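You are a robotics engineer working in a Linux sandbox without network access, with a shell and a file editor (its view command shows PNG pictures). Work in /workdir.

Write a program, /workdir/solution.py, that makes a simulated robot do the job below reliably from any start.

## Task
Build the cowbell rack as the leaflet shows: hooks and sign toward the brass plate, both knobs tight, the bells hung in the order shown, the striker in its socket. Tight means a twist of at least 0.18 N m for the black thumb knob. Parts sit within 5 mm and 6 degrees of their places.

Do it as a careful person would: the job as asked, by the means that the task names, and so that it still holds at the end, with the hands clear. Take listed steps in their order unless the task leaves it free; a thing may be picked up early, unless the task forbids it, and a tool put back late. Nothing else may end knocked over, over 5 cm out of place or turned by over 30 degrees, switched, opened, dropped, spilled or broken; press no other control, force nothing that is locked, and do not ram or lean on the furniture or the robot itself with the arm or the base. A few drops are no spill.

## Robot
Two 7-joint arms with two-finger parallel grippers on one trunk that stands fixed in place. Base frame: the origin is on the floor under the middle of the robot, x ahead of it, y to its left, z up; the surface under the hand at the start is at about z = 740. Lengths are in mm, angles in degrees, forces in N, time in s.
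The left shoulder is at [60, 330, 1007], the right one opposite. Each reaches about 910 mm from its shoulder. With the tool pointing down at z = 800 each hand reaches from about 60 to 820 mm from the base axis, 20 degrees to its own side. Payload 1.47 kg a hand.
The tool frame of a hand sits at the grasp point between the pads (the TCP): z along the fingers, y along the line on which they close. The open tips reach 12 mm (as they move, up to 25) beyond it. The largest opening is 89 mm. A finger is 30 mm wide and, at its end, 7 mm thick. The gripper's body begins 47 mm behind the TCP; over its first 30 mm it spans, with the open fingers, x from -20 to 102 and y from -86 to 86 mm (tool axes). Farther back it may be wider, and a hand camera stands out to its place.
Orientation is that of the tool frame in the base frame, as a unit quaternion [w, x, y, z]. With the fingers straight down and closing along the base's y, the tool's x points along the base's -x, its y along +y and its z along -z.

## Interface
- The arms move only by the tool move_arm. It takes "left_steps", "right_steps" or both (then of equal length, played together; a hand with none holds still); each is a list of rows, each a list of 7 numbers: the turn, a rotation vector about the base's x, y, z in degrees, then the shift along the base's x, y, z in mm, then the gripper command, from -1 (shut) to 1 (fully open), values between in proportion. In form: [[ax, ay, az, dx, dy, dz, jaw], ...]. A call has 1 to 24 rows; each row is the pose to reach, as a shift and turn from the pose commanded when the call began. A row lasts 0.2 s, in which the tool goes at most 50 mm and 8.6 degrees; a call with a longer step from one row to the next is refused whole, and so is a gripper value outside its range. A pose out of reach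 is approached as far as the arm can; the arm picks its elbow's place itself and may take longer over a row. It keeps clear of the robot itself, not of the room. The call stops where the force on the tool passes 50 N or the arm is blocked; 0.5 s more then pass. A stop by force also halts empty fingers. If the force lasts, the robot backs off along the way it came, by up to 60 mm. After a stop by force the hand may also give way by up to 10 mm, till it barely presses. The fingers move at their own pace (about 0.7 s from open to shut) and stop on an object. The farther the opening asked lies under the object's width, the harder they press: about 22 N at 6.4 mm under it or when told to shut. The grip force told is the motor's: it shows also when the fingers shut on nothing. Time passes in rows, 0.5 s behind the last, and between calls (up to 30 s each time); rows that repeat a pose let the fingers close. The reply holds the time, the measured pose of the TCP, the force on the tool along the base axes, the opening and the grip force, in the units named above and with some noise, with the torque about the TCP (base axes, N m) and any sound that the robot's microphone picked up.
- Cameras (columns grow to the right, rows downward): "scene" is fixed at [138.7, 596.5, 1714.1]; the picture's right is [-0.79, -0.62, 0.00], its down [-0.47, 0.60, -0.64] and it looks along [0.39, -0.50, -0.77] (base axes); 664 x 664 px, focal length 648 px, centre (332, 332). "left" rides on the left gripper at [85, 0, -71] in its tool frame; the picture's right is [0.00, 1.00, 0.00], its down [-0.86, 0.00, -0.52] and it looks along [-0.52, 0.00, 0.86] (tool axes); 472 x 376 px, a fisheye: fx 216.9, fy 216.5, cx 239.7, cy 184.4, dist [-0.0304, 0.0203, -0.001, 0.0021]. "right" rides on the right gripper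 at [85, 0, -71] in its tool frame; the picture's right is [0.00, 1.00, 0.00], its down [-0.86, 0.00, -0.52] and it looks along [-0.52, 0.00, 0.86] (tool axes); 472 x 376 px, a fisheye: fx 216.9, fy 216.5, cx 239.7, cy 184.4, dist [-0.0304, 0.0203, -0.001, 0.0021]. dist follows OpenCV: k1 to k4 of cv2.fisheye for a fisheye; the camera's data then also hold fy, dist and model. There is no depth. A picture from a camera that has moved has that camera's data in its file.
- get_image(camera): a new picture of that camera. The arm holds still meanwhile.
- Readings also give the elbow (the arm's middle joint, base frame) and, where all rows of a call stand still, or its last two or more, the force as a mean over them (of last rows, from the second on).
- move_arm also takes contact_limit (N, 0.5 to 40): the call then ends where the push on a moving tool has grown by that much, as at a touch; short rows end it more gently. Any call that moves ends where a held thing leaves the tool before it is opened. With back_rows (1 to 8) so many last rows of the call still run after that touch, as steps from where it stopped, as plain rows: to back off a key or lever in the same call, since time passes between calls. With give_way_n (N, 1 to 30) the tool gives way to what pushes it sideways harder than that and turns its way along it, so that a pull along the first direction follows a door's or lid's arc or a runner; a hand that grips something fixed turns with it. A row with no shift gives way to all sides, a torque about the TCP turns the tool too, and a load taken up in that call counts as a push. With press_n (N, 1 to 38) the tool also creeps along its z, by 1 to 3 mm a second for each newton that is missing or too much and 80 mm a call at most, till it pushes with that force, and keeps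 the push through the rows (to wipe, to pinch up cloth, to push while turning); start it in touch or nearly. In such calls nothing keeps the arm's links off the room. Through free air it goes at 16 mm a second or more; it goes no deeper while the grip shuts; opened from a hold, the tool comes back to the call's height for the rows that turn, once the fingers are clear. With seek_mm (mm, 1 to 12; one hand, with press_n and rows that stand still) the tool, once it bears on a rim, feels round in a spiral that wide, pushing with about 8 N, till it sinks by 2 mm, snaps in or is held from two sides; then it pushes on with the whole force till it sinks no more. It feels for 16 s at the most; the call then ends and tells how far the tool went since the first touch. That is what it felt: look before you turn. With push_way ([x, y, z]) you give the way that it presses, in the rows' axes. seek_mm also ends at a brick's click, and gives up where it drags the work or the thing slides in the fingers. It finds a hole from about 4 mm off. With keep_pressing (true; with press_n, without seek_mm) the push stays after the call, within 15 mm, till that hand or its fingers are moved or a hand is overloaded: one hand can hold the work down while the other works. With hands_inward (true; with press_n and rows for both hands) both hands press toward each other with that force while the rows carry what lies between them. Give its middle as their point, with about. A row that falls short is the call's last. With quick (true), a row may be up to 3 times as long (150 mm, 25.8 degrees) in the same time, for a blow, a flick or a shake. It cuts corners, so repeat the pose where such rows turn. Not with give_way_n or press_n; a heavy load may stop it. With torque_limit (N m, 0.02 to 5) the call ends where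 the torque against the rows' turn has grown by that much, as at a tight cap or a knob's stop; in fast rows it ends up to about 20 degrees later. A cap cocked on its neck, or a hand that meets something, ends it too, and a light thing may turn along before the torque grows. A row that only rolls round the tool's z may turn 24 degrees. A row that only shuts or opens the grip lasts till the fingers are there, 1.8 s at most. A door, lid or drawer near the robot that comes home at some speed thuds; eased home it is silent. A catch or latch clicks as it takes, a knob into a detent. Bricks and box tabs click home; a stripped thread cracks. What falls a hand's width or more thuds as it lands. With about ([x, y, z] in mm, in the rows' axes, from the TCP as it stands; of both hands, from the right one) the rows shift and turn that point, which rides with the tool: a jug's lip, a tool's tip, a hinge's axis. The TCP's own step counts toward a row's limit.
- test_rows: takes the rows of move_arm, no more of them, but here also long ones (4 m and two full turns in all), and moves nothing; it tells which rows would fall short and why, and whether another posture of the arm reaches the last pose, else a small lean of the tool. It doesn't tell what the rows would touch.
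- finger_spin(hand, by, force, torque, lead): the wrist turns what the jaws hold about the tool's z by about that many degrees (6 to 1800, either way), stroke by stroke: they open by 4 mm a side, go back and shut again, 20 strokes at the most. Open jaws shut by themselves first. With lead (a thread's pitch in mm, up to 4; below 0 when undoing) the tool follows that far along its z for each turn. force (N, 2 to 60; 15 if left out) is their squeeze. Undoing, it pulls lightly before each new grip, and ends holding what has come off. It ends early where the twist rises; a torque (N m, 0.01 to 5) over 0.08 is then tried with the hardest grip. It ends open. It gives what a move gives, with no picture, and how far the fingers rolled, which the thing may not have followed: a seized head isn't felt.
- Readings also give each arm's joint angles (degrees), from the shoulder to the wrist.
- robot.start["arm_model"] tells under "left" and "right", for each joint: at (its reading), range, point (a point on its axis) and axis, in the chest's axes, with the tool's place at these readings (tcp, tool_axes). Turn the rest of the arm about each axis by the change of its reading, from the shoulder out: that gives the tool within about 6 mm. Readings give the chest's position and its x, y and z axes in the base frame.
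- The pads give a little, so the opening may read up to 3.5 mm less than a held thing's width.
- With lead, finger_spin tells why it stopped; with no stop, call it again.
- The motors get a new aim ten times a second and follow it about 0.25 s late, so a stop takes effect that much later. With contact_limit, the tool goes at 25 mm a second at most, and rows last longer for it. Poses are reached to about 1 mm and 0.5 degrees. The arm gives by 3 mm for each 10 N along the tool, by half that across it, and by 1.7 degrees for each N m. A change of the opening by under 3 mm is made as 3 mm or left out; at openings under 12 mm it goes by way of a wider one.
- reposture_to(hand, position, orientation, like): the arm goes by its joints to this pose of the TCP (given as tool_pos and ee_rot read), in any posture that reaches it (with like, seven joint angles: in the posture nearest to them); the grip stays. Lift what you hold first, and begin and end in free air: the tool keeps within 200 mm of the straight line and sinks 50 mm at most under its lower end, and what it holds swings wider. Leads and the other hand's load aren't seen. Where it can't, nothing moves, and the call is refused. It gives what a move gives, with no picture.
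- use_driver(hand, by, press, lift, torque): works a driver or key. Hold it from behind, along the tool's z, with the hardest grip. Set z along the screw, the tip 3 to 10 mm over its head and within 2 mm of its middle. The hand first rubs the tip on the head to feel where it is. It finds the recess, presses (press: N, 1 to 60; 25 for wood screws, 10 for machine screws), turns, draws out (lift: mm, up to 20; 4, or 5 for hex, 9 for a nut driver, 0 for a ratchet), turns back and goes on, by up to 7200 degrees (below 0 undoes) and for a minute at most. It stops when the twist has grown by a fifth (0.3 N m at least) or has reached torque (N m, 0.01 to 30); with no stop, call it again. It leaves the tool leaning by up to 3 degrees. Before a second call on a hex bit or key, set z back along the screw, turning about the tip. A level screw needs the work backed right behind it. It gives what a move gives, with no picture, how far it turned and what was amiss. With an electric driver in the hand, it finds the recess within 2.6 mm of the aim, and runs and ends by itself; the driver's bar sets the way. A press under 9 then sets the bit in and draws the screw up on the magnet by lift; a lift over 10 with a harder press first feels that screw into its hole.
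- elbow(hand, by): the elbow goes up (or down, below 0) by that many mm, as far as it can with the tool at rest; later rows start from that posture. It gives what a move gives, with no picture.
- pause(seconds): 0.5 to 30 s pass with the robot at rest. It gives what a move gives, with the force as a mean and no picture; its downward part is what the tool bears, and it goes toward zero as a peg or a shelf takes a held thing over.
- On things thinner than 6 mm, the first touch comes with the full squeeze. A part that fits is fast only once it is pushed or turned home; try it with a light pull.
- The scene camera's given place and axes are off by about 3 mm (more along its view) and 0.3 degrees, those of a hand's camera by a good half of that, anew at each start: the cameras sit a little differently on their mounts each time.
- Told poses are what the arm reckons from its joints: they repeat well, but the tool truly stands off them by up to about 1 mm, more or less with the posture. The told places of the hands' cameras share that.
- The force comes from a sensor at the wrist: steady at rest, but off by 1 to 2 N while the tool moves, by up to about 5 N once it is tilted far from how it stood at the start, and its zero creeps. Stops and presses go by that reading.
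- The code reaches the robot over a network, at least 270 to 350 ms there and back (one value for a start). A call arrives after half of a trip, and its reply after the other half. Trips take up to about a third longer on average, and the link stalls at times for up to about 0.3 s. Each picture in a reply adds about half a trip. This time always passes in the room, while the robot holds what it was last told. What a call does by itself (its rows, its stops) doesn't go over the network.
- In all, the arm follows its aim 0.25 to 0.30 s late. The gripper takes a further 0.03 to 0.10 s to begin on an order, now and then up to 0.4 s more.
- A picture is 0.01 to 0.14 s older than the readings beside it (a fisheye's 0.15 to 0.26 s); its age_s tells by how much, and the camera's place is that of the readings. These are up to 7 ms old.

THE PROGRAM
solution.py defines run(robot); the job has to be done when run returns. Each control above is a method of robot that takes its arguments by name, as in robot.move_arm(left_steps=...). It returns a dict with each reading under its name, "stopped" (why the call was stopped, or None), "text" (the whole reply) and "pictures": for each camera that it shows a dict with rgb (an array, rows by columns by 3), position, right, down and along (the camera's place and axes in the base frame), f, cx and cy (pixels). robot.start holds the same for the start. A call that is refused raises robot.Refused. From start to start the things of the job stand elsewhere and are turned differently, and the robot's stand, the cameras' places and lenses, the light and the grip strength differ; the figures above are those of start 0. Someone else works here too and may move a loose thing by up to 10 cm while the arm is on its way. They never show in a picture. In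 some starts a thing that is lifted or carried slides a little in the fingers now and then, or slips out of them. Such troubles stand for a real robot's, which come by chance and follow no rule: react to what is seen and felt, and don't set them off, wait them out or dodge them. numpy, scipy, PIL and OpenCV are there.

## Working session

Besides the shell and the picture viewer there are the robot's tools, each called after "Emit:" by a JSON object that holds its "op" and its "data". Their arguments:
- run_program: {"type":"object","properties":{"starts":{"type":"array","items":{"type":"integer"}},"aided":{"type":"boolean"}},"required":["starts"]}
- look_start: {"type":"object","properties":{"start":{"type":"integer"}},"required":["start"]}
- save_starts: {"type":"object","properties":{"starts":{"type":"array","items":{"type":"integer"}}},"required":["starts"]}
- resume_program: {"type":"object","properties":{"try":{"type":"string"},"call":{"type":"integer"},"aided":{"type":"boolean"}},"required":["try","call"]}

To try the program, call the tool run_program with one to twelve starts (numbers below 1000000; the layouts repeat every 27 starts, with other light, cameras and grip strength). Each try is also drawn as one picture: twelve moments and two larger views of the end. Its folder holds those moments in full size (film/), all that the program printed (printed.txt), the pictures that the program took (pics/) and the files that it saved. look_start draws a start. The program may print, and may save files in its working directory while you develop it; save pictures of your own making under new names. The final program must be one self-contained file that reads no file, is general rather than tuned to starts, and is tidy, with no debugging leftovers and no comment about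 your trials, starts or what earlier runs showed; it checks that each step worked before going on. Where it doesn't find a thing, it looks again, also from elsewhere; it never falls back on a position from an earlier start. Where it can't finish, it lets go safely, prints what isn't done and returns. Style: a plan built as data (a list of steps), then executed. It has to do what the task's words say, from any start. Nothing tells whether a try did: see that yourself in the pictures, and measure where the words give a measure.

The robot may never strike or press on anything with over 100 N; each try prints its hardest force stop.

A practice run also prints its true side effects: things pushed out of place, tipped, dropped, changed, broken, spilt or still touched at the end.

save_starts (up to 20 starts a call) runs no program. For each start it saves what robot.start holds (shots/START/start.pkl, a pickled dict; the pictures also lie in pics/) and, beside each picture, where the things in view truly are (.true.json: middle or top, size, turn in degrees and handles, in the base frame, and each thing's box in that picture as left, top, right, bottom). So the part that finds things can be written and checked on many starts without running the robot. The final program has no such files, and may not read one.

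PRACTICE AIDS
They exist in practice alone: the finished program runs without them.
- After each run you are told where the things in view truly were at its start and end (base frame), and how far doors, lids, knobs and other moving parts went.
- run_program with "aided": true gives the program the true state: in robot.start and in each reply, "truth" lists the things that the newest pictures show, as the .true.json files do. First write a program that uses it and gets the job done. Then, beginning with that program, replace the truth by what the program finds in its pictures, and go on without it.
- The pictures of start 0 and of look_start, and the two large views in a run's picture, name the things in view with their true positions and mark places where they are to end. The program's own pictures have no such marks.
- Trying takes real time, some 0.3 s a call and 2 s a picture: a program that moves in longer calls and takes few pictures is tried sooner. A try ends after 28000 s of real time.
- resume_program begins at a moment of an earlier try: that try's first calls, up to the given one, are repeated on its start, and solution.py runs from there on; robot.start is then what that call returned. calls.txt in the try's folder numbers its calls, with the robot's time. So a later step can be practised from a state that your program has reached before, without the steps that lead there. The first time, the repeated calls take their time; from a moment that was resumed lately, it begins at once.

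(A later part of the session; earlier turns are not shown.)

```bash
cd /workdir && cat src/50_planning.py src/55_sliding.py src/60_arms.py
```

```text
# ---------------------------------------------------------------------------------------------------- planning

PARK = {hand: pose((330, 450 * SIDE[hand], 1070), tool_axes(0)) for hand in HANDS}
WAY_HEIGHT, RELAY_COST = TABLE + 95, 130.0
STANCE_SCALE = np.array([1, 1, 1, 2.5, 3, 3])

# Where on the pads a pinch may lie, along the tool's x and z, and what that costs.
PAD_SPOTS = ((0, 10, 0), (0, 18.5, 8), (-7, 18.5, 25), (7, 18.5, 25), (-9, 21, 60), (9, 21, 60),
             (-3.5, 21, 90), (3.5, 21, 90))


@dataclass(eq=False)
class Grasp:
    """A way to hold a thing: the tool's pose in its frame, how far the fingers must back off to clear it, and
    the least room that the hand needs beside other things."""
    frame: np.ndarray
    pinch: Pinch
    back: float
    cost: float = 0.0
    room: float = 2.0

    @property
    def centred(self):
        """Whether the tool's axis is the thing's."""
        return length(self.frame[:2, 3]) < 2 and self.frame[2, 2] < -0.998


@dataclass(eq=False)
class Hold:
    name: str
    hand: str
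    grasp: Grasp

    @property
    def boxes(self):
        """The held thing's boxes in the tool's frame."""
        return boxes_of([(KINDS[self.name].shape, inverse(self.grasp.frame))])


@dataclass(eq=False)
class Station:
    """A pose at which a thing is taken or left, the shifts by which it comes clear, and if it is spun there."""
    frame: np.ndarray
    way: np.ndarray
    cost: float = 0.0
    spun: bool = False


@dataclass(eq=False)
class Leg:
    """One carry, between poses of the thing that are twins of the stations'."""
    hand: str
    grasp: Grasp
    start: np.ndarray
    end: np.ndarray
    target: Station


@lru_cache(maxsize=None)
def grasps_of(kind, awkward=False):
    """The ways to hold a thing: the easy ones, or all of them with the jaws barely open."""
    grasps, boxes = [], kind.shape.boxes
    for pinch in (replace(pinch, play=6) if awkward else pinch for pinch in kind.pinches):
        options = []
        for side, angle, (aside, depth, cost) in product((1, -1), range(0, 360, 10), PAD_SPOTS):
            y = side * np.eye(3)[pinch.axis]
            z = turn(angle * y) @ np.roll(y, 1)
            frame = pose(pinch.centre, np.c_[np.cross(y, z), y, z]) @ pose((-aside, 0, -depth))
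            points = carry(inverse(frame), kind.shape.edges[0])
            back = 37 - points[abs(points[:, 0]) < 28, 2].min(initial=0)
            options.append(Grasp(frame, pinch, back, pinch.cost + cost))
        frames, halves = gripper(pinch.opening, pinch.width + 6).boxes
        room = clearance((np.array([grasp.frame for grasp in options])[:, None] @ frames, halves), boxes)
        grasps += [grasp for grasp, free in zip(options, room > 2.5) if free and grasp.back < 125]
    return [grasp for grasp in grasps if awkward or max(grasp.pinch.cost, grasp.cost - grasp.pinch.cost) < 90]


def cheapest_chain(costs, grasp_costs, station_costs, targets):
    """The cheapest carries from the first station to a target, as (from, to, grasp), and their cost."""
    best, chains = np.r_[0, np.full(len(costs) - 1, np.inf)], [[]] * len(costs)
    for _ in range(5):
        taken = best[:, None] + costs
        origins, totals = taken.argmin(0), taken.min(0) + grasp_costs + costs + station_costs[:, None]
        chains = [chains[origins[g]] + [(origins[g], to, g)] if totals[to, g] < best[to] else chains[to]
                  for to, g in enumerate(totals.argmin(1))]
        best = np.minimum(best, totals.min(1))
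    end = 1 + np.argmin(best[1:1 + targets])
    return chains[end], best[end]


class Scene:
    """The things' poses and the table's bounds, and what a hand can do among them while the other is parked."""

    def __init__(self, things, table):
        self.things, self.table, self.dead_ends = things, table, []
        self.random = np.random.default_rng(0)

    def obstacles(self, hand, *leave_out):
        middle, (depth, width) = self.table.mean(0), np.ptp(self.table, axis=0) / 2
        room = [box(None, depth + 10, width + 10, TABLE - 60, TABLE, middle)]
        room += [box(None, depth + 150, 50, TABLE, TABLE + 300, middle + (0, side * (width + 80))) for side in (-1, 1)]
        room += [box(None, 90, 90, TABLE, TABLE + 300, shoulder(arm)) for arm in HANDS]
        things = [(KINDS[name].shape, frame) for name, frame in without(self.things, *leave_out).items()]
        frames, halves = boxes_of([(Shape(room), np.eye(4)), *things])
        idle = HANDS[hand == 'left']
        arm, arm_halves = Postures(idle, PARK[idle][None]).boxes(gripper(FULL_OPENING))
        return np.concatenate([frames, arm[0]]), np.concatenate([halves, arm_halves + 25])

    def grasp_costs(self, hand, name, grasps, station, check=True):
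        """What each grasp costs at a station, with the twin that suits it best; `check` looks for collisions too."""
        tools = (station.frame @ KINDS[name].twins)[:, None] @ np.array([grasp.frame for grasp in grasps])
        costs = np.full(tools.shape[:2], np.inf)
        suited = [not station.spun or grasp.centred for grasp in grasps]
        twin, index = np.nonzero((-tools[..., 2, 2] > np.cos(np.radians(MOST_LEAN))) & suited)
        tools, (backs, needs) = tools[twin, index], np.array([(grasp.back, grasp.room) for grasp in grasps])[index].T
        stops = np.stack([tools, backed(tools, backs), *(shifted(tools, shift) for shift in station.way)])
        postures = Postures(hand, stops.reshape(-1, 4, 4))
        strain = np.where(postures.slack() > 0, postures.strain(), np.inf).reshape(stops.shape[:2]).max(0)
        for dead_end in (tool for arm, tool in self.dead_ends if arm == hand):
            strain += 150 * np.any(length(((stops - dead_end) @ np.diag([60, 60, 60, 1])), (-2, -1)) < 40, 0)
        obstacles = self.obstacles(hand, name) if check else None
        for pinch in {grasp.pinch for grasp in grasps} if check else ():
            chosen = np.isfinite(strain) & np.array([grasp.pinch is pinch for grasp in grasps])[index]
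            shape = gripper(pinch.opening, pinch.width)
            room = clearance(Postures(hand, stops[:, chosen].reshape(-1, 4, 4)).boxes(shape), obstacles, 14)
            room = room.reshape(len(stops), -1).min(0)
            overhead = clearance(Postures(hand, shifted(stops[1, chosen], 45 * UP)).boxes(shape), obstacles, 14)
            strain[chosen] += np.where(room > needs[chosen], 2.5 * (14 - room) + 3 * (14 - overhead), np.inf)
        costs[twin, index] = strain
        return costs.min(0), costs.argmin(0)

    def efforts(self, name, station, check=True):
        """What it costs each hand, the nearer one first, to hold a thing at a station in the best way."""
        grasps = grasps_of(KINDS[name])
        for hand in sorted(HANDS, key=lambda hand: -SIDE[hand] * station.frame[1, 3]):
            yield np.min(self.grasp_costs(hand, name, grasps, station, check)[0] + [grasp.cost for grasp in grasps])

    def stages(self):
        """Each step with its station, and the scene as it will be when the step begins."""
        things = dict(self.things)
        for step in PLAN:
            station = step.station(things)
            yield step, station, Scene(dict(things), self.table)
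            things[step.part] = station.frame

    def carry_plan(self, name, source, targets, hold=None, doubt=0.0):
        """The first leg of the best way to bring a thing to a target.

        `hold` tells how it is held, if it is; `doubt` shuffles the choice after a failure.
        """
        for awkward in (False, True):
            leg = self.first_leg(name, grasps_of(KINDS[name], awkward), source, targets, hold, doubt)
            if leg:
                return leg
        raise Trouble(f'no hand can bring the {name} to its place')

    def first_leg(self, name, grasps, source, targets, hold, doubt):
        """The cheapest way with these grasps, if need be by putting the thing down in between, begins so."""
        kind, grasps = KINDS[name], grasps + ([hold.grasp] if hold else [])
        own = np.tile([grasp.cost for grasp in grasps], 2) + self.random.uniform(0, doubt, 2 * len(grasps))
        stations, known, checked = [source, *targets], {}, set()
        if hold:
            for arm, hand in enumerate(HANDS):
                held = (np.arange(len(grasps)) == len(grasps) - 1) & (hand == hold.hand)
                known[0, arm] = np.where(held, 0, np.inf), np.zeros(len(grasps), int)
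            checked = set(known)
        for relayed in (False, True):
            stations += self.relays(name) if relayed else []
            for i, arm in product(range(len(stations)), range(2)):
                if (i, arm) not in known:
                    known[i, arm] = self.grasp_costs(HANDS[arm], name, grasps, stations[i], False)
            extra = np.array([station.cost for station in stations]) + self.random.uniform(0, doubt, len(stations))
            while True:
                costs = np.array([np.r_[known[i, 0][0], known[i, 1][0]] for i in range(len(stations))])
                chain, total = cheapest_chain(costs, own, extra, len(targets))
                unchecked = {(i, g // len(grasps)) for *ends, g in chain for i in ends} - checked
                for i, arm in unchecked:
                    known[i, arm] = self.grasp_costs(HANDS[arm], name, grasps, stations[i])
                checked |= unchecked
                if not unchecked:
                    break
            if chain and (relayed or total < RELAY_COST + 60):
                arm, g = divmod(chain[0][2], len(grasps))
                ends = [stations[i].frame @ kind.twins[known[i, arm][1][g]] for i in chain[0][:2]]
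                return Leg(HANDS[arm], grasps[g], *ends, stations[chain[0][1]])
        return None

    def relays(self, name, keep_out=None):
        """Good places to put a thing down at, on the table or on the base, but not on the points to keep out of.

        What is upright is kept upright.
        """
        kind, cells = KINDS[name], grid(self.table, 5)
        size = len(np.unique(cells[:, 1])), len(np.unique(cells[:, 0]))
        solids = [carry(frame, np.vstack(rings)) for other, frame in without(self.things, name).items()
                  for _, *rings in KINDS[other].shape.solids] + ([] if keep_out is None else [keep_out])
        levels = {TABLE: inside(self.table, cells) > 20}
        if keep_out is None and 'base' in self.things:
            levels[TABLE + PLATE - 0.8] = inside(PLATE_BOUNDS, carry(inverse(self.things['base']), cells)) > 0
        rooms = []
        for level, free in levels.items():
            free = np.uint8(free).reshape(size)
            for solid in solids:
                if solid[:, 2].max() > level + 0.6:
                    cv2.fillConvexPoly(free, cv2.convexHull(np.int32(np.rint((solid[:, :2] - self.table[0]) / 5))), 0)
            rooms.append(5 * cv2.distanceTransform(free, cv2.DIST_L2, 5))
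        spots = np.concatenate([cells[::3] * (1, 1, 0) + level * UP for level in levels])
        far = [(length((spots - shoulder(hand))[:, :2]) - 600).clip(0) for hand in HANDS]
        near = 0.03 * length(spots - self.things[name][:3, 3]) + 0.3 * (450 - spots[:, 0]).clip(0)
        stations = []
        for rest in kind.rests if self.things[name][2, 2] < 0.7 else kind.rests[:1]:
            for yaw in np.arange(0, 360 / kind.folds if abs(rest[2, 2]) > 0.99 else 360, 30 - 15 * (name == 'beam')):
                frame = standing(0, 0, 0, yaw) @ rest
                outline = carry(frame, kind.shape.edges[0][::len(kind.shape.edges[0]) // 60])
                pixels = (cells[::3, None, :2] + outline[:, :2] - self.table[0]) / 5
                room = np.concatenate([View.pick(image, pixels).min(1) for image in rooms])
                crowded = np.where(room > 12, (55 - room).clip(0), np.inf)
                for best in {np.argmin(crowded + near + 0.4 * reach) for reach in (*far, sum(far))}:
                    if np.isfinite(crowded[best]):
                        stations.append(Station(shifted(frame, spots[best]), 30 * UP[None], RELAY_COST + crowded[best]))
        return stations

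    def route(self, hand, start, goal, opening, hold=None):
        """Stances by way of which the tool goes from one pose to another, up first and clear of everything."""
        obstacles, shape, load = self.obstacles(hand, hold and hold.name), gripper(opening), hold and hold.boxes
        ends = np.array([stance_of(hand, start), stance_of(hand, goal)])

        def margins(stances):
            postures = Postures(hand, tools_at(stances))
            frames, halves = boxes = postures.boxes(shape, load)
            lowest = (frames[..., 2, 3] - dot(abs(frames[..., 2, :3]), halves)).min(1)
            return np.c_[clearance(boxes, obstacles), postures.slack(), lowest - WAY_HEIGHT]

        def free(stances, room):
            away = (stances[:, None] - ends) * STANCE_SCALE
            gains = np.dstack([0.15 * length(away), 0.05 * length(away), 2 * length(away[..., :2]).clip(35) - 70])
            return np.all(margins(stances) >= (at_ends - 2 + gains).min(1).clip(None, (room, 0, 0)), 1)

        at_ends = margins(ends)
        raised = [np.r_[end[:3] + rise * UP + inward * unit((shoulder(hand) - end[:3]) * (1, 1, 0)), end[3:]]
                  for end in ends for rise in (35, 70, 120, 190) for inward in (0, 30)]
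        for count, spread, room in ((30, 0.6, 18), (90, 1.2, 18), (90, 0.4, 8), (120, 1, 5)):
            loose = ends[0] + self.random.uniform(-0.2, 1.2, (6 * count, 1)).clip(0, 1) * (ends[1] - ends[0])
            loose += self.random.normal(size=loose.shape) * spread * np.array([100, 100, 0, 50, 15, 15])
            loose[:, 2] = self.random.uniform(WAY_HEIGHT, 1150, len(loose))
            nodes = np.vstack([raised, loose])
            nodes = np.vstack([ends, nodes[free(nodes, room)][:count + len(raised)]])
            lengths, tried = length((nodes[:, None] - nodes) * STANCE_SCALE) + 60, set()
            while True:
                before = dijkstra(lengths, indices=1, return_predecessors=True)[1]
                path = [0]
                while path[-1] > 1 or len(path) == 1:
                    path.append(before[path[-1]])
                if path[-1] < 0:
                    break
                for a, b in set(zip(path, path[1:])) - tried:
                    tried.add((a, b))
                    if not free(np.linspace(nodes[a], nodes[b], int(lengths[a, b] / 10)), room).all():
                        lengths[a, b] = lengths[b, a] = np.inf
                if np.isfinite(lengths[path[:-1], path[1:]]).all():
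                    return nodes[path]
        raise Trouble(f'the {hand} hand finds no clear way')

    def vantages(self, point, distance, tools, seen_from, subject, hold):
        """Hands and poses, best first, from which a camera sees a point well and not as it was seen before."""
        leans = [(0, 0, 0), *(turn(way * UP)[:, 0] * lean for way in range(0, 360, 45) for lean in (20, 40))]
        axes = np.array([tool_axes(yaw, lean) for yaw in range(0, 360, 20) for lean in leans])
        sights, options = axes @ CAMERA[:3, 2], []
        for (hand, tool), span in product(tools.items(), (distance, 1.3 * distance, 1.7 * distance)):
            eyes = point - span * sights
            postures = Postures(hand, pose(eyes - axes @ CAMERA[:3, 3], axes))
            costs = (0.4 * postures.strain() + abs(angle_between(sights, -UP) - 35) + 60 * span / distance
                     + 0.06 * length(postures.tools[:, :3, 3] - tool[:3, 3]) + 0.1 * length(turn_of(axes @ tool[:3, :3].T))
                     + sum(2 * (55 - angle_between(eyes - point, eye - point)).clip(0) for eye in seen_from)
                     + 25 * (gap(tool, PARK[hand])[0] < 5)
                     + 150 * hidden(point, eyes, screens_of(without(self.things, subject, hold and hold.name))))
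            fine = (postures.slack() > 8) & (postures.tools[:, 2, 3] > TABLE + 70)
            boxes = postures.boxes(gripper(FULL_OPENING), hold and hold.boxes)
            fine &= clearance(boxes, self.obstacles(hand, hold and hold.name)) >= 25
            options += [(cost, hand, frame) for cost, frame in zip(costs[fine], postures.tools[fine])]
        return [option[1:] for option in sorted(options, key=lambda option: option[0])]
# ---------------------------------------------------------------------------------------------------- sliding the base

def buildable(scene, base):
    """Whether the hands reach every place of the rack with ease if the base stands at this pose."""
    bare = Scene({'base': base, 'leaflet': scene.things['leaflet'], 'holder': scene.things['holder']}, scene.table)
    stages = sorted(bare.stages(), key=lambda stage: not stage[1].spun)
    return all(any(effort < 125 for effort in stage.efforts(step.part, station, check))
               for check in (False, True) for step, station, stage in stages)


def hemmed_in(scene):
    """The loose parts that the rack would make hard to get at."""
    for step, _, stage in scene.stages():
        source = Station(scene.things[step.part], 45 * UP[None])
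        if min(stage.efforts(step.part, source)) > max(min(scene.efforts(step.part, source)) + 30, 130):
            yield step.part


def pulled(base, first, second, drift):
    """The base's pose when its ends have come so far toward the robot, straight across it or drifting aside."""
    way = turn(drift * UP) @ base[:3, 1] * -np.sign(base[0, 1])
    a, b = carry(base, [(-POST_X, 0, 0), (POST_X, 0, 0)]) + np.outer((first, second), way)
    return standing(*(a + b) / 2, bearing(b - a))


def slide_goal(scene):
    """The nearest pose of the base at which the rack can be built, and the poses that it passes on the way."""
    base, shape = scene.things['base'], KINDS['base'].shape
    fixtures = boxes_of([(KINDS[name].shape, scene.things[name]) for name in ('leaflet', 'holder')])
    pulls = [(a, b, drift) for a, b in product(range(0, 300, 15), repeat=2) for drift in (0, -20, 20) if abs(a - b) < 110]
    for a, b, drift in sorted(pulls, key=lambda pull: max(pull[:2]) + 0.5 * min(pull[:2]) + 2 * abs(pull[2])):
        way = np.array([pulled(base, share * (a + 12), share * (b + 12), drift) for share in np.linspace(0, 1, 9)])
        room = clearance((way[:, None] @ shape.boxes[0], shape.boxes[1]), fixtures)
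        if (room.min() > min(room[0] - 1, 12) and inside(scene.table, carry(way[-1], shape.corners)).min() > 0
                and buildable(scene, pulled(base, a, b, drift))):
            return way
    raise Trouble('there is no place in reach for the base')


def stroke(scene, goal):
    """The next pull toward the goal, with shut fingers behind a socket or the plate: hand, first and last pose."""
    base, fingers_at = scene.things['base'], gripper(0).edges[0]
    side = np.sign(base[0, 1])
    behind = side * base[:3, 1]
    ends = np.array([(-POST_X, 0, 0), (POST_X, 0, 0)])
    needs = carry(goal, ends) - carry(base, ends)
    end = np.argmax(needs @ -behind)
    pull = unit(needs[end] * (1, 1, 0)) * min(length(needs[end]), np.ptp(needs @ behind) + 45, 90)
    hooks = [((ends[end, 0], POST_Y + side * 15.3, SOCKET_TOP), PLATE), ((ends[end, 0] * 0.9, side * 62, PLATE), 0)]
    hooks += [((STRIKER_AT[0], STRIKER_AT[1] + side * 11, 48), PLATE + 7)] if end else []
    options = []
    for hand, (edge, floor), yaw, lean, share in product(HANDS, hooks, range(0, 360, 90), range(0, 56, 5), (1, 0.5)):
        edge = carry(base, edge)
        axes = tool_axes(bearing(behind) + yaw, lean * unit(np.cross(edge - shoulder(hand), UP)))
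        points = fingers_at @ axes.T
        height = TABLE + floor + 5 - points[:, 2].min()
        low = points[points[:, 2] + height < edge[2] + 2]
        at = edge + (5 - (low @ behind).min()) * behind - (low @ base[:3, 0]).mean() * base[:3, 0]
        first = pose((*at[:2], height), axes)
        last = shifted(first, share * pull - 5 * behind)
        postures = Postures(hand, np.array([first, shifted(first, 45 * UP), last, shifted(last, 45 * UP)]))
        if postures.slack().min() > -6:
            boxes = postures.boxes(gripper(0))
            room = min(clearance(boxes, scene.obstacles(hand), 14)[:2].min(),
                       clearance(boxes, scene.obstacles(hand, 'base'), 14).min())
            if room > 2.5:
                options.append((postures.strain().max() + 25 * (yaw % 180 > 0) - 5 * room - 80 * share, hand, first, last))
    if not options:
        raise Trouble('no hand can get behind the base')
    return min(options, key=lambda option: option[0])[1:]
# ---------------------------------------------------------------------------------------------------- the arms

class Arms:
    """The robot, moved by poses of its tools. `aims` are the commanded poses, from which the rows count."""

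    def __init__(self, robot):
        self.robot, self.readings = robot, robot.start
        self.aims = {hand: self.tool(hand) for hand in HANDS}
        self.jaws = dict.fromkeys(HANDS, FULL_OPENING)
        self.mounts = {hand: Mount() for hand in HANDS}

    def call(self, arm, control, **arguments):
        """Works a control of an arm, and tells why it stopped early, if it did."""
        try:
            self.readings = getattr(self.robot, control)(**arguments)
        except self.robot.Refused as refusal:
            raise Trouble(f'{control} was refused: {refusal}') from None
        self.aims[arm] = self.tool(arm)
        return self.readings['stopped'] or ''

    def tool(self, hand):
        w, x, y, z = self.readings[f'{hand}_ee_rot']
        return pose(self.readings[f'{hand}_tool_pos'], Rotation.from_quat((x, y, z, w)).as_matrix())

    def width(self, hand):
        return self.readings[f'{hand}_grip_width']

    def torque(self, hand):
        return np.array(self.readings[f'{hand}_torque'])

    def parked(self, hand):
        return max(gap(self.tool(hand), PARK[hand])) < 5

    def look(self, hand):
        picture = self.robot.get_image(camera=hand)['pictures'][hand]
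        return View(picture, self.mounts[hand], [(fingers(round(self.width(hand))), self.tool(hand), 1.0)])

    def play(self, hand, tools, **options):
        """One call that takes the tool through the poses and lets it come to rest."""
        aim, tools = self.aims[hand], np.array([*tools, tools[-1]])
        rows = np.c_[turn_of(tools[:, :3, :3] @ aim[:3, :3].T), tools[:, :3, 3] - aim[:3, 3],
                     np.full(len(tools), min(2 * self.jaws[hand] / FULL_OPENING - 1, 1))]
        stopped = self.call(hand, 'move_arm', **{f'{hand}_steps': rows.tolist()}, **options)
        if 'left the tool' in stopped:
            raise Trouble(f'a part slipped out of the {hand} hand')
        if not stopped and 'press_n' not in options:
            self.aims[hand] = tools[-1]
        return stopped

    def way(self, hand, goal):
        """The tool's stance and its change on the shortest way to a pose."""
        start = stance_of(hand, self.tool(hand))
        change = stance_of(hand, goal) - start
        change[3] = wrap(change[3])
        return start, change

    def move(self, hand, goal):
        """Moves straight through free air, setting off and arriving softly, and corrects what it misses by."""
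        distance, angle = gap(self.aims[hand], goal)
        for _ in range(3 if distance > 0.3 or angle > 0.1 else 0):
            start, change = self.way(hand, goal)
            count = 1 + int(max(length(change[:3]) / 28, (abs(change[3]) + length(change[4:])) / 5))
            shares = (1 - np.cos(np.arange(1, count + 1) * np.pi / count)) / 2
            if self.play(hand, tools_at(start + shares[:, None] * change)):
                raise Trouble(f'the {hand} arm was stopped on its way')
            distance, angle = gap(self.tool(hand), goal)
            arrived = distance < 1.6 and angle < 0.7
            self.aims[hand] = between(goal, self.tool(hand), 0.3 if arrived else 1)
            if arrived:
                break
        if distance > 5 or angle > 3:
            raise Trouble(f'the {hand} arm fell short')

    def travel(self, hand, stances):
        for start, end in zip(stances, stances[1:]):
            change = end - start
            count = 1 + int(max(length(change[:3]) / 560, (abs(change[3]) + length(change[4:])) / 98))
            for stance in np.linspace(start, end, count + 1)[1:]:
                self.move(hand, tools_at(stance))

    def feel(self, hand, goal, limit):
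        """Moves slowly toward a pose until the tool meets so many newtons; tells how far it stays from it."""
        start, change = self.way(hand, goal)
        count = min(1 + int(length(change[:3]) / 4), 22)
        self.play(hand, tools_at(np.linspace(start, start + change, count + 1)[1:]), contact_limit=limit)
        return gap(self.tool(hand), goal)[0]

    def seek(self, hand, force):
        """Presses down and feels round for a hole."""
        self.play(hand, [self.tool(hand)], press_n=force, seek_mm=4, push_way=[0, 0, -1])

    def spin(self, hand, degrees, **options):
        """Turns the held knob along its thread."""
        return self.call(hand, 'finger_spin', hand=hand, by=degrees, force=20, lead=float(np.sign(degrees)), **options)

    def set_jaws(self, hand, opening):
        self.jaws[hand] = opening
        self.play(hand, [self.tool(hand)])

    def straighten(self, hand):
        """Takes the arm, which is high up and free, to its parking pose with the elbow up and nothing wound."""
        x, y, z, w = Rotation.from_matrix(PARK[hand][:3, :3]).as_quat()
        self.call(hand, 'reposture_to', hand=hand, position=PARK[hand][:3, 3].tolist(), orientation=[w, x, y, z],
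                  like=[-24, -35, 0, 130, 0, 85, -24])

    def wound(self, hand):
        """Whether the arm has drifted far from its plain posture."""
        joints = self.readings[f'{hand}_joint angles']
        return max(abs(joints[0]), abs(joints[2]), abs(joints[4])) > 100
```

```bash
cd /workdir && cat -n src/70_job.py | sed -n 1,250p
```

```text
     1	# ---------------------------------------------------------------------------------------------------- the job
     2	
     3	# Where each hand looks from at first: x, y to its own side, and the yaw.
     4	SURVEY = ((490, 370, 70), (670, 280, 0), (620, 80, -60), (460, 110, -130))
     5	LARGE = ('base', 'beam', 'leaflet', 'holder')
     6	TWIST = 0.25
     7	IN_HOLDER = {'first post': -60, 'second post': 60, 'striker': 0}
     8	
     9	
    10	class Job:
    11	    """What is known of the things, and the work on them."""
    12	
    13	    def __init__(self, robot):
    14	        self.arms, self.scene = Arms(robot), Scene({}, None)
    15	        self.begun, self.built, self.tight, self.doubted = set(), set(), set(), set()
    16	        self.hold, self.just_found, self.failures = None, None, 0
    17	
    18	    @property
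    19	    def things(self):
    20	        """The things' poses, with a held one where the hand has it now."""
    21	        if self.hold:
    22	            self.scene.things[self.hold.name] = self.arms.tool(self.hold.hand) @ inverse(self.hold.grasp.frame)
    23	        return self.scene.things
    24	
    25	    @property
    26	    def sure(self):
    27	        """The poses of the things that are not in doubt."""
    28	        return without(self.things, *self.doubted)
    29	
    30	    # ------------------------------------------------------------------------------------------------ getting about
    31	
    32	    def go(self, hand, goal, opening=FULL_OPENING):
    33	        """Brings a hand to a pose, round everything that is known; the other hand is parked first."""
    34	        other = HANDS[hand == 'left']
    35	        if not self.hold and not self.arms.parked(other):
    36	            self.park(other)
    37	        if self.arms.wound(hand) and not self.hold:
    38	            self.park(hand)
    39	        try:
    40	            self.travel(hand, goal, opening)
    41	        except Trouble:
    42	            self.scene.dead_ends += [] if self.lost() else [(hand, goal)]
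    43	            raise
    44	
    45	    def travel(self, hand, goal, opening):
    46	        """Empty jaws narrow before the way, or widen after it."""
    47	        if not self.hold and opening < self.arms.jaws[hand] - 1:
    48	            self.arms.set_jaws(hand, opening)
    49	        width = max(round(self.arms.width(hand)), 4)
    50	        self.arms.travel(hand, self.scene.route(hand, self.arms.tool(hand), goal, width, self.hold))
    51	        if not self.hold and opening > self.arms.jaws[hand] + 1:
    52	            self.arms.set_jaws(hand, opening)
    53	
    54	    def park(self, hand):
    55	        self.travel(hand, PARK[hand], FULL_OPENING)
    56	        if self.arms.wound(hand):
    57	            self.arms.straighten(hand)
    58	
    59	    # ------------------------------------------------------------------------------------------------ looking
    60	
    61	    def survey(self):
    62	        """Finds everything on the table; if anything stays in doubt, it looks over the table once more."""
    63	        for hand in HANDS:
    64	            tool = self.arms.tool(hand)
    65	            self.arms.play(hand, [shifted(tool, UP * share * max(1050 - tool[2, 3], 0)) for share in (0.3, 0.7, 1)])
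    66	            self.arms.straighten(hand)
    67	        views = []
    68	        for turned in (0, 30):
    69	            views += self.overview(turned)
    70	            self.identify(views)
    71	            if not self.doubted:
    72	                break
    73	
    74	    def overview(self, turned):
    75	        """Pictures of the whole table from high up."""
    76	        views = []
    77	        for hand in HANDS:
    78	            for x, y, yaw in SURVEY:
    79	                tool = pose((x, y * SIDE[hand], 995), tool_axes((yaw + turned) * SIDE[hand]) @ turn((0, 25, 0)))
    80	                self.arms.travel(hand, [stance_of(hand, self.arms.tool(hand)), stance_of(hand, tool)])
    81	                views.append(self.arms.look(hand))
    82	            self.arms.travel(hand, [stance_of(hand, frame) for frame in (self.arms.tool(hand), PARK[hand])])
    83	        return views
    84	
    85	    def identify(self, views):
    86	        """Finds the things in the views, the large ones first, and by them how the cameras sit."""
    87	        self.scene.table, self.doubted = table_bounds(views), set(KINDS)
    88	        enough = {name: LIKELY if name == 'leaflet' else SURE - 0.03 for name in KINDS}
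    89	        for group in (LARGE, LARGE, KINDS, KINDS):
    90	            for name in [name for name in group if name in self.doubted]:
    91	                self.things[name], score = self.spot(views, name)
    92	                self.doubted -= {name} if score > enough[name] else set()
    93	            guesses = [Guess(*thing) for thing in without(self.sure, 'leaflet').items()]
    94	            for mount in self.arms.mounts.values():
    95	                mount.forget()
    96	            self.things.update(zip((guess.name for guess in guesses), fit(views, guesses, self.sure, True)))
    97	        self.doubted = {name for name in KINDS if agreement(views, name, self.things[name], self.sure) < enough[name]}
    98	
    99	    def spot(self, views, name, care=0):
   100	        """A thing's likeliest pose in the views, and how sure it is: where it belongs, or else anywhere."""
   101	        others, table = without(self.sure, *self.rack(name)), self.scene.table
   102	        best = best_of((None, -1), *(track(views, Guess(name, berth.frame), others, table) for berth in self.berths(name)))
   103	        return best if best[1] > SURE else best_of(best, search(views, name, others, table, care))
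   104	
   105	    def rack(self, name):
   106	        """The things that move as one with this thing."""
   107	        rack = {'base', *self.built}
   108	        return rack if name in rack & {step.bearer for step in PLAN} else {name}
   109	
   110	    def berths(self, name):
   111	        """The stations in the holder and on the rack that the thing may be in."""
   112	        berths = [step.station(self.things) for step in PLAN if step.part == name and name in self.begun]
   113	        if name in IN_HOLDER:
   114	            berths.append(Station(self.things['holder'] @ pose((IN_HOLDER[name], 0, 12)), 45 * UP[None]))
   115	        return berths
   116	
   117	    def view_of(self, point, distance, views=(), subject=None, eyes=()):
   118	        """A picture of a point, from another side than the given views and eyes."""
   119	        tools = {hand: self.arms.tool(hand) for hand in ([self.hold.hand] if self.hold else HANDS)}
   120	        eyes = [*eyes, *(view.frame[:3, 3] for view in views)]
   121	        for hand, tool in self.scene.vantages(point, distance, tools, eyes, subject, self.hold)[:4]:
   122	            with suppress(Trouble):
   123	                self.go(hand, tool)
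   124	                return [self.arms.look(hand)]
   125	        return []
   126	
   127	    def find(self, name):
   128	        """Finds a thing that is not where it was thought to be: near there first, then all over the table."""
   129	        middle, (depth, width) = self.scene.table.mean(0), np.ptp(self.scene.table, axis=0)
   130	        sweep = [(*(middle + (x * depth, y * width)), TABLE) for y in (0.36, 0.12, -0.12, -0.36) for x in (-0.3, 0)]
   131	        views, point = [], carry(self.things[name], KINDS[name].shape.core) * (1, 1, 0) + (TABLE + 30) * UP
   132	        for stage in range(4):
   133	            for _ in range(2):
   134	                views += self.view_of(point, 280 if stage == 0 else 200, views, name)
   135	            for spot in sweep if stage == 2 else ():
   136	                views += self.view_of(np.array(spot), 330)
   137	            frame, score = self.spot(views, name, 1 + stage) if views else (self.things[name], 0)
   138	            point = carry(frame, KINDS[name].shape.core)
   139	            if score > (SURE, SURE - 0.05, SURE - 0.05, LIKELY)[stage]:
   140	                self.settle(name, frame)
   141	                self.just_found = name
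   142	                return
   143	        raise Trouble(f'the {name} is not to be found')
   144	
   145	    def settle(self, name, frame):
   146	        """Notes a thing's new pose."""
   147	        change = frame @ inverse(self.things[name])
   148	        self.things.update({part: change @ self.things[part] for part in self.rack(name)})
   149	        self.doubted.discard(name)
   150	
   151	    def measure(self, views, name, freedom=RESTING):
   152	        """Measures a thing that should be near its known pose."""
   153	        frame, score = track(views, Guess(name, self.things[name], freedom), self.things, self.scene.table)
   154	        if score < LIKELY:
   155	            self.doubted.add(name)
   156	            raise Trouble(f'the {name} is not where it was')
   157	        self.settle(name, frame)
   158	
   159	    def measure_hold(self, step=None):
   160	        """Measures how the held thing sits in the fingers and, in the same picture, the thing that is to bear it."""
   161	        name, hand, grasp = self.hold.name, self.hold.hand, self.hold.grasp
   162	        views, tool, things = [self.arms.look(hand)], self.arms.tool(hand), self.things
   163	        guesses = [Guess(name, things[name], PINCHED, pose(carry(things[name], grasp.pinch.centre), tool[:3, :3]))]
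   164	        if step:
   165	            posts = tuple((post, inverse(things[step.bearer]) @ things[post]) for post in step.studs)
   166	            guesses.append(Guess(step.bearer, things[step.bearer], LEVEL, riders=posts))
   167	        found = [track(views, guess, things, self.scene.table) for guess in guesses]
   168	        if step and found[1][1] < LIKELY - 0.05 and self.just_found != 'base':
   169	            self.doubted.add('base')
   170	            raise Trouble(f'the {step.bearer} is not where it was')
   171	        guesses = [replace(guess, frame=frame) for guess, (frame, score) in zip(guesses, found) if score > LIKELY - 0.1]
   172	        for guess, frame in zip(guesses, fit(views, guesses, things, True, 3) if guesses else ()):
   173	            if guess.name == name:
   174	                self.hold.grasp = replace(grasp, frame=inverse(frame) @ tool, room=-1)
   175	            else:
   176	                self.settle(guess.name, frame)
   177	
   178	    # ------------------------------------------------------------------------------------------------ handling
   179	
   180	    def plan(self, name, targets):
   181	        """The station that a thing is at, and the first leg of its way to the targets."""
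   182	        frame, kind = self.things[name], KINDS[name]
   183	        berths = [berth for berth in self.berths(name) if gap(kind.twin_near(frame, berth.frame), berth.frame)[0] < 15]
   184	        source = replace(berths[0], frame=frame) if berths else Station(frame, 30 * UP[None])
   185	        return source, self.scene.carry_plan(name, source, targets, self.hold, 25.0 * self.failures)
   186	
   187	    def take(self, name, targets):
   188	        """Picks a thing up with a grasp that suits its way to the targets."""
   189	        self.doubted.add(name)
   190	        source, leg = self.plan(name, targets)
   191	        self.doubted.remove(name)
   192	        hand, grasp, pinch, self.just_found = leg.hand, leg.grasp, leg.grasp.pinch, None
   193	        self.things[name] = leg.start
   194	        self.go(hand, backed(leg.start @ grasp.frame, grasp.back), pinch.opening)
   195	        self.measure([self.arms.look(hand)], name)
   196	        distance, angle = gap(self.things[name], leg.start)
   197	        if distance > 8 or angle > 12:
   198	            raise Trouble(f'the {name} has moved')
   199	        tool = self.things[name] @ grasp.frame
   200	        self.arms.move(hand, backed(tool, grasp.back))
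   201	        if self.arms.feel(hand, tool, 5) < 3:
   202	            self.arms.set_jaws(hand, 0)
   203	            if source.spun and pinch.holds(self.arms.width(hand)):
   204	                tool = self.unscrew(name, hand, pinch)
   205	        if not pinch.holds(self.arms.width(hand)):
   206	            self.doubted.add(name)
   207	            self.let_go(hand, grasp)
   208	            raise Trouble(f'the fingers missed the {name}')
   209	        self.hold = Hold(name, hand, grasp)
   210	        for shift in source.way:
   211	            self.arms.move(hand, shifted(tool, shift))
   212	        self.measure_hold()
   213	
   214	    def unscrew(self, name, hand, pinch):
   215	        """Turns a knob back until it has come off in the fingers; gives the tool's pose then."""
   216	        self.tight.discard(name)
   217	        for _ in range(5):
   218	            self.arms.spin(hand, -1080)
   219	            if pinch.holds(self.arms.width(hand)):
   220	                break
   221	        return self.arms.tool(hand)
   222	
   223	    def let_go(self, hand, grasp):
   224	        self.scene.things, self.hold = self.things, None
   225	        self.arms.set_jaws(hand, grasp.pinch.opening)
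   226	        self.arms.move(hand, backed(self.arms.tool(hand), grasp.back))
   227	
   228	    def put(self, targets, step=None):
   229	        """Carries the held thing on and leaves it; tells whether that was at a target."""
   230	        name, hand = self.hold.name, self.hold.hand
   231	        leg = self.plan(name, targets)[1]
   232	        step, way = step if leg.target in targets else None, leg.target.way
   233	        self.go(hand, shifted(leg.end, way[-1]) @ self.hold.grasp.frame)
   234	        frame, self.just_found = self.line_up(leg, step), None
   235	        tool, grasp = frame @ self.hold.grasp.frame, self.hold.grasp
   236	        near = len(way) == 1 or self.arms.feel(hand, shifted(tool, way[0]), 3) < 2
   237	        if not (near and getattr(self, step.fixing if step else 'stand')(hand, tool, step)):
   238	            for shift in way if near else way[1:]:
   239	                self.arms.move(hand, shifted(tool, shift))
   240	            raise Trouble(f'the {name} does not go into its place')
   241	        self.let_go(hand, grasp)
   242	        self.things[name] = frame
   243	        if not step:
   244	            self.measure([self.arms.look(hand)], name)
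   245	        return leg.target in targets
   246	
   247	    def line_up(self, leg, step):
   248	        """Brings the held thing to the outer end of the way to its place, by sight; gives its pose in that place.
   249	
   250	        After failures the aim is set off a little, each time another way.
```

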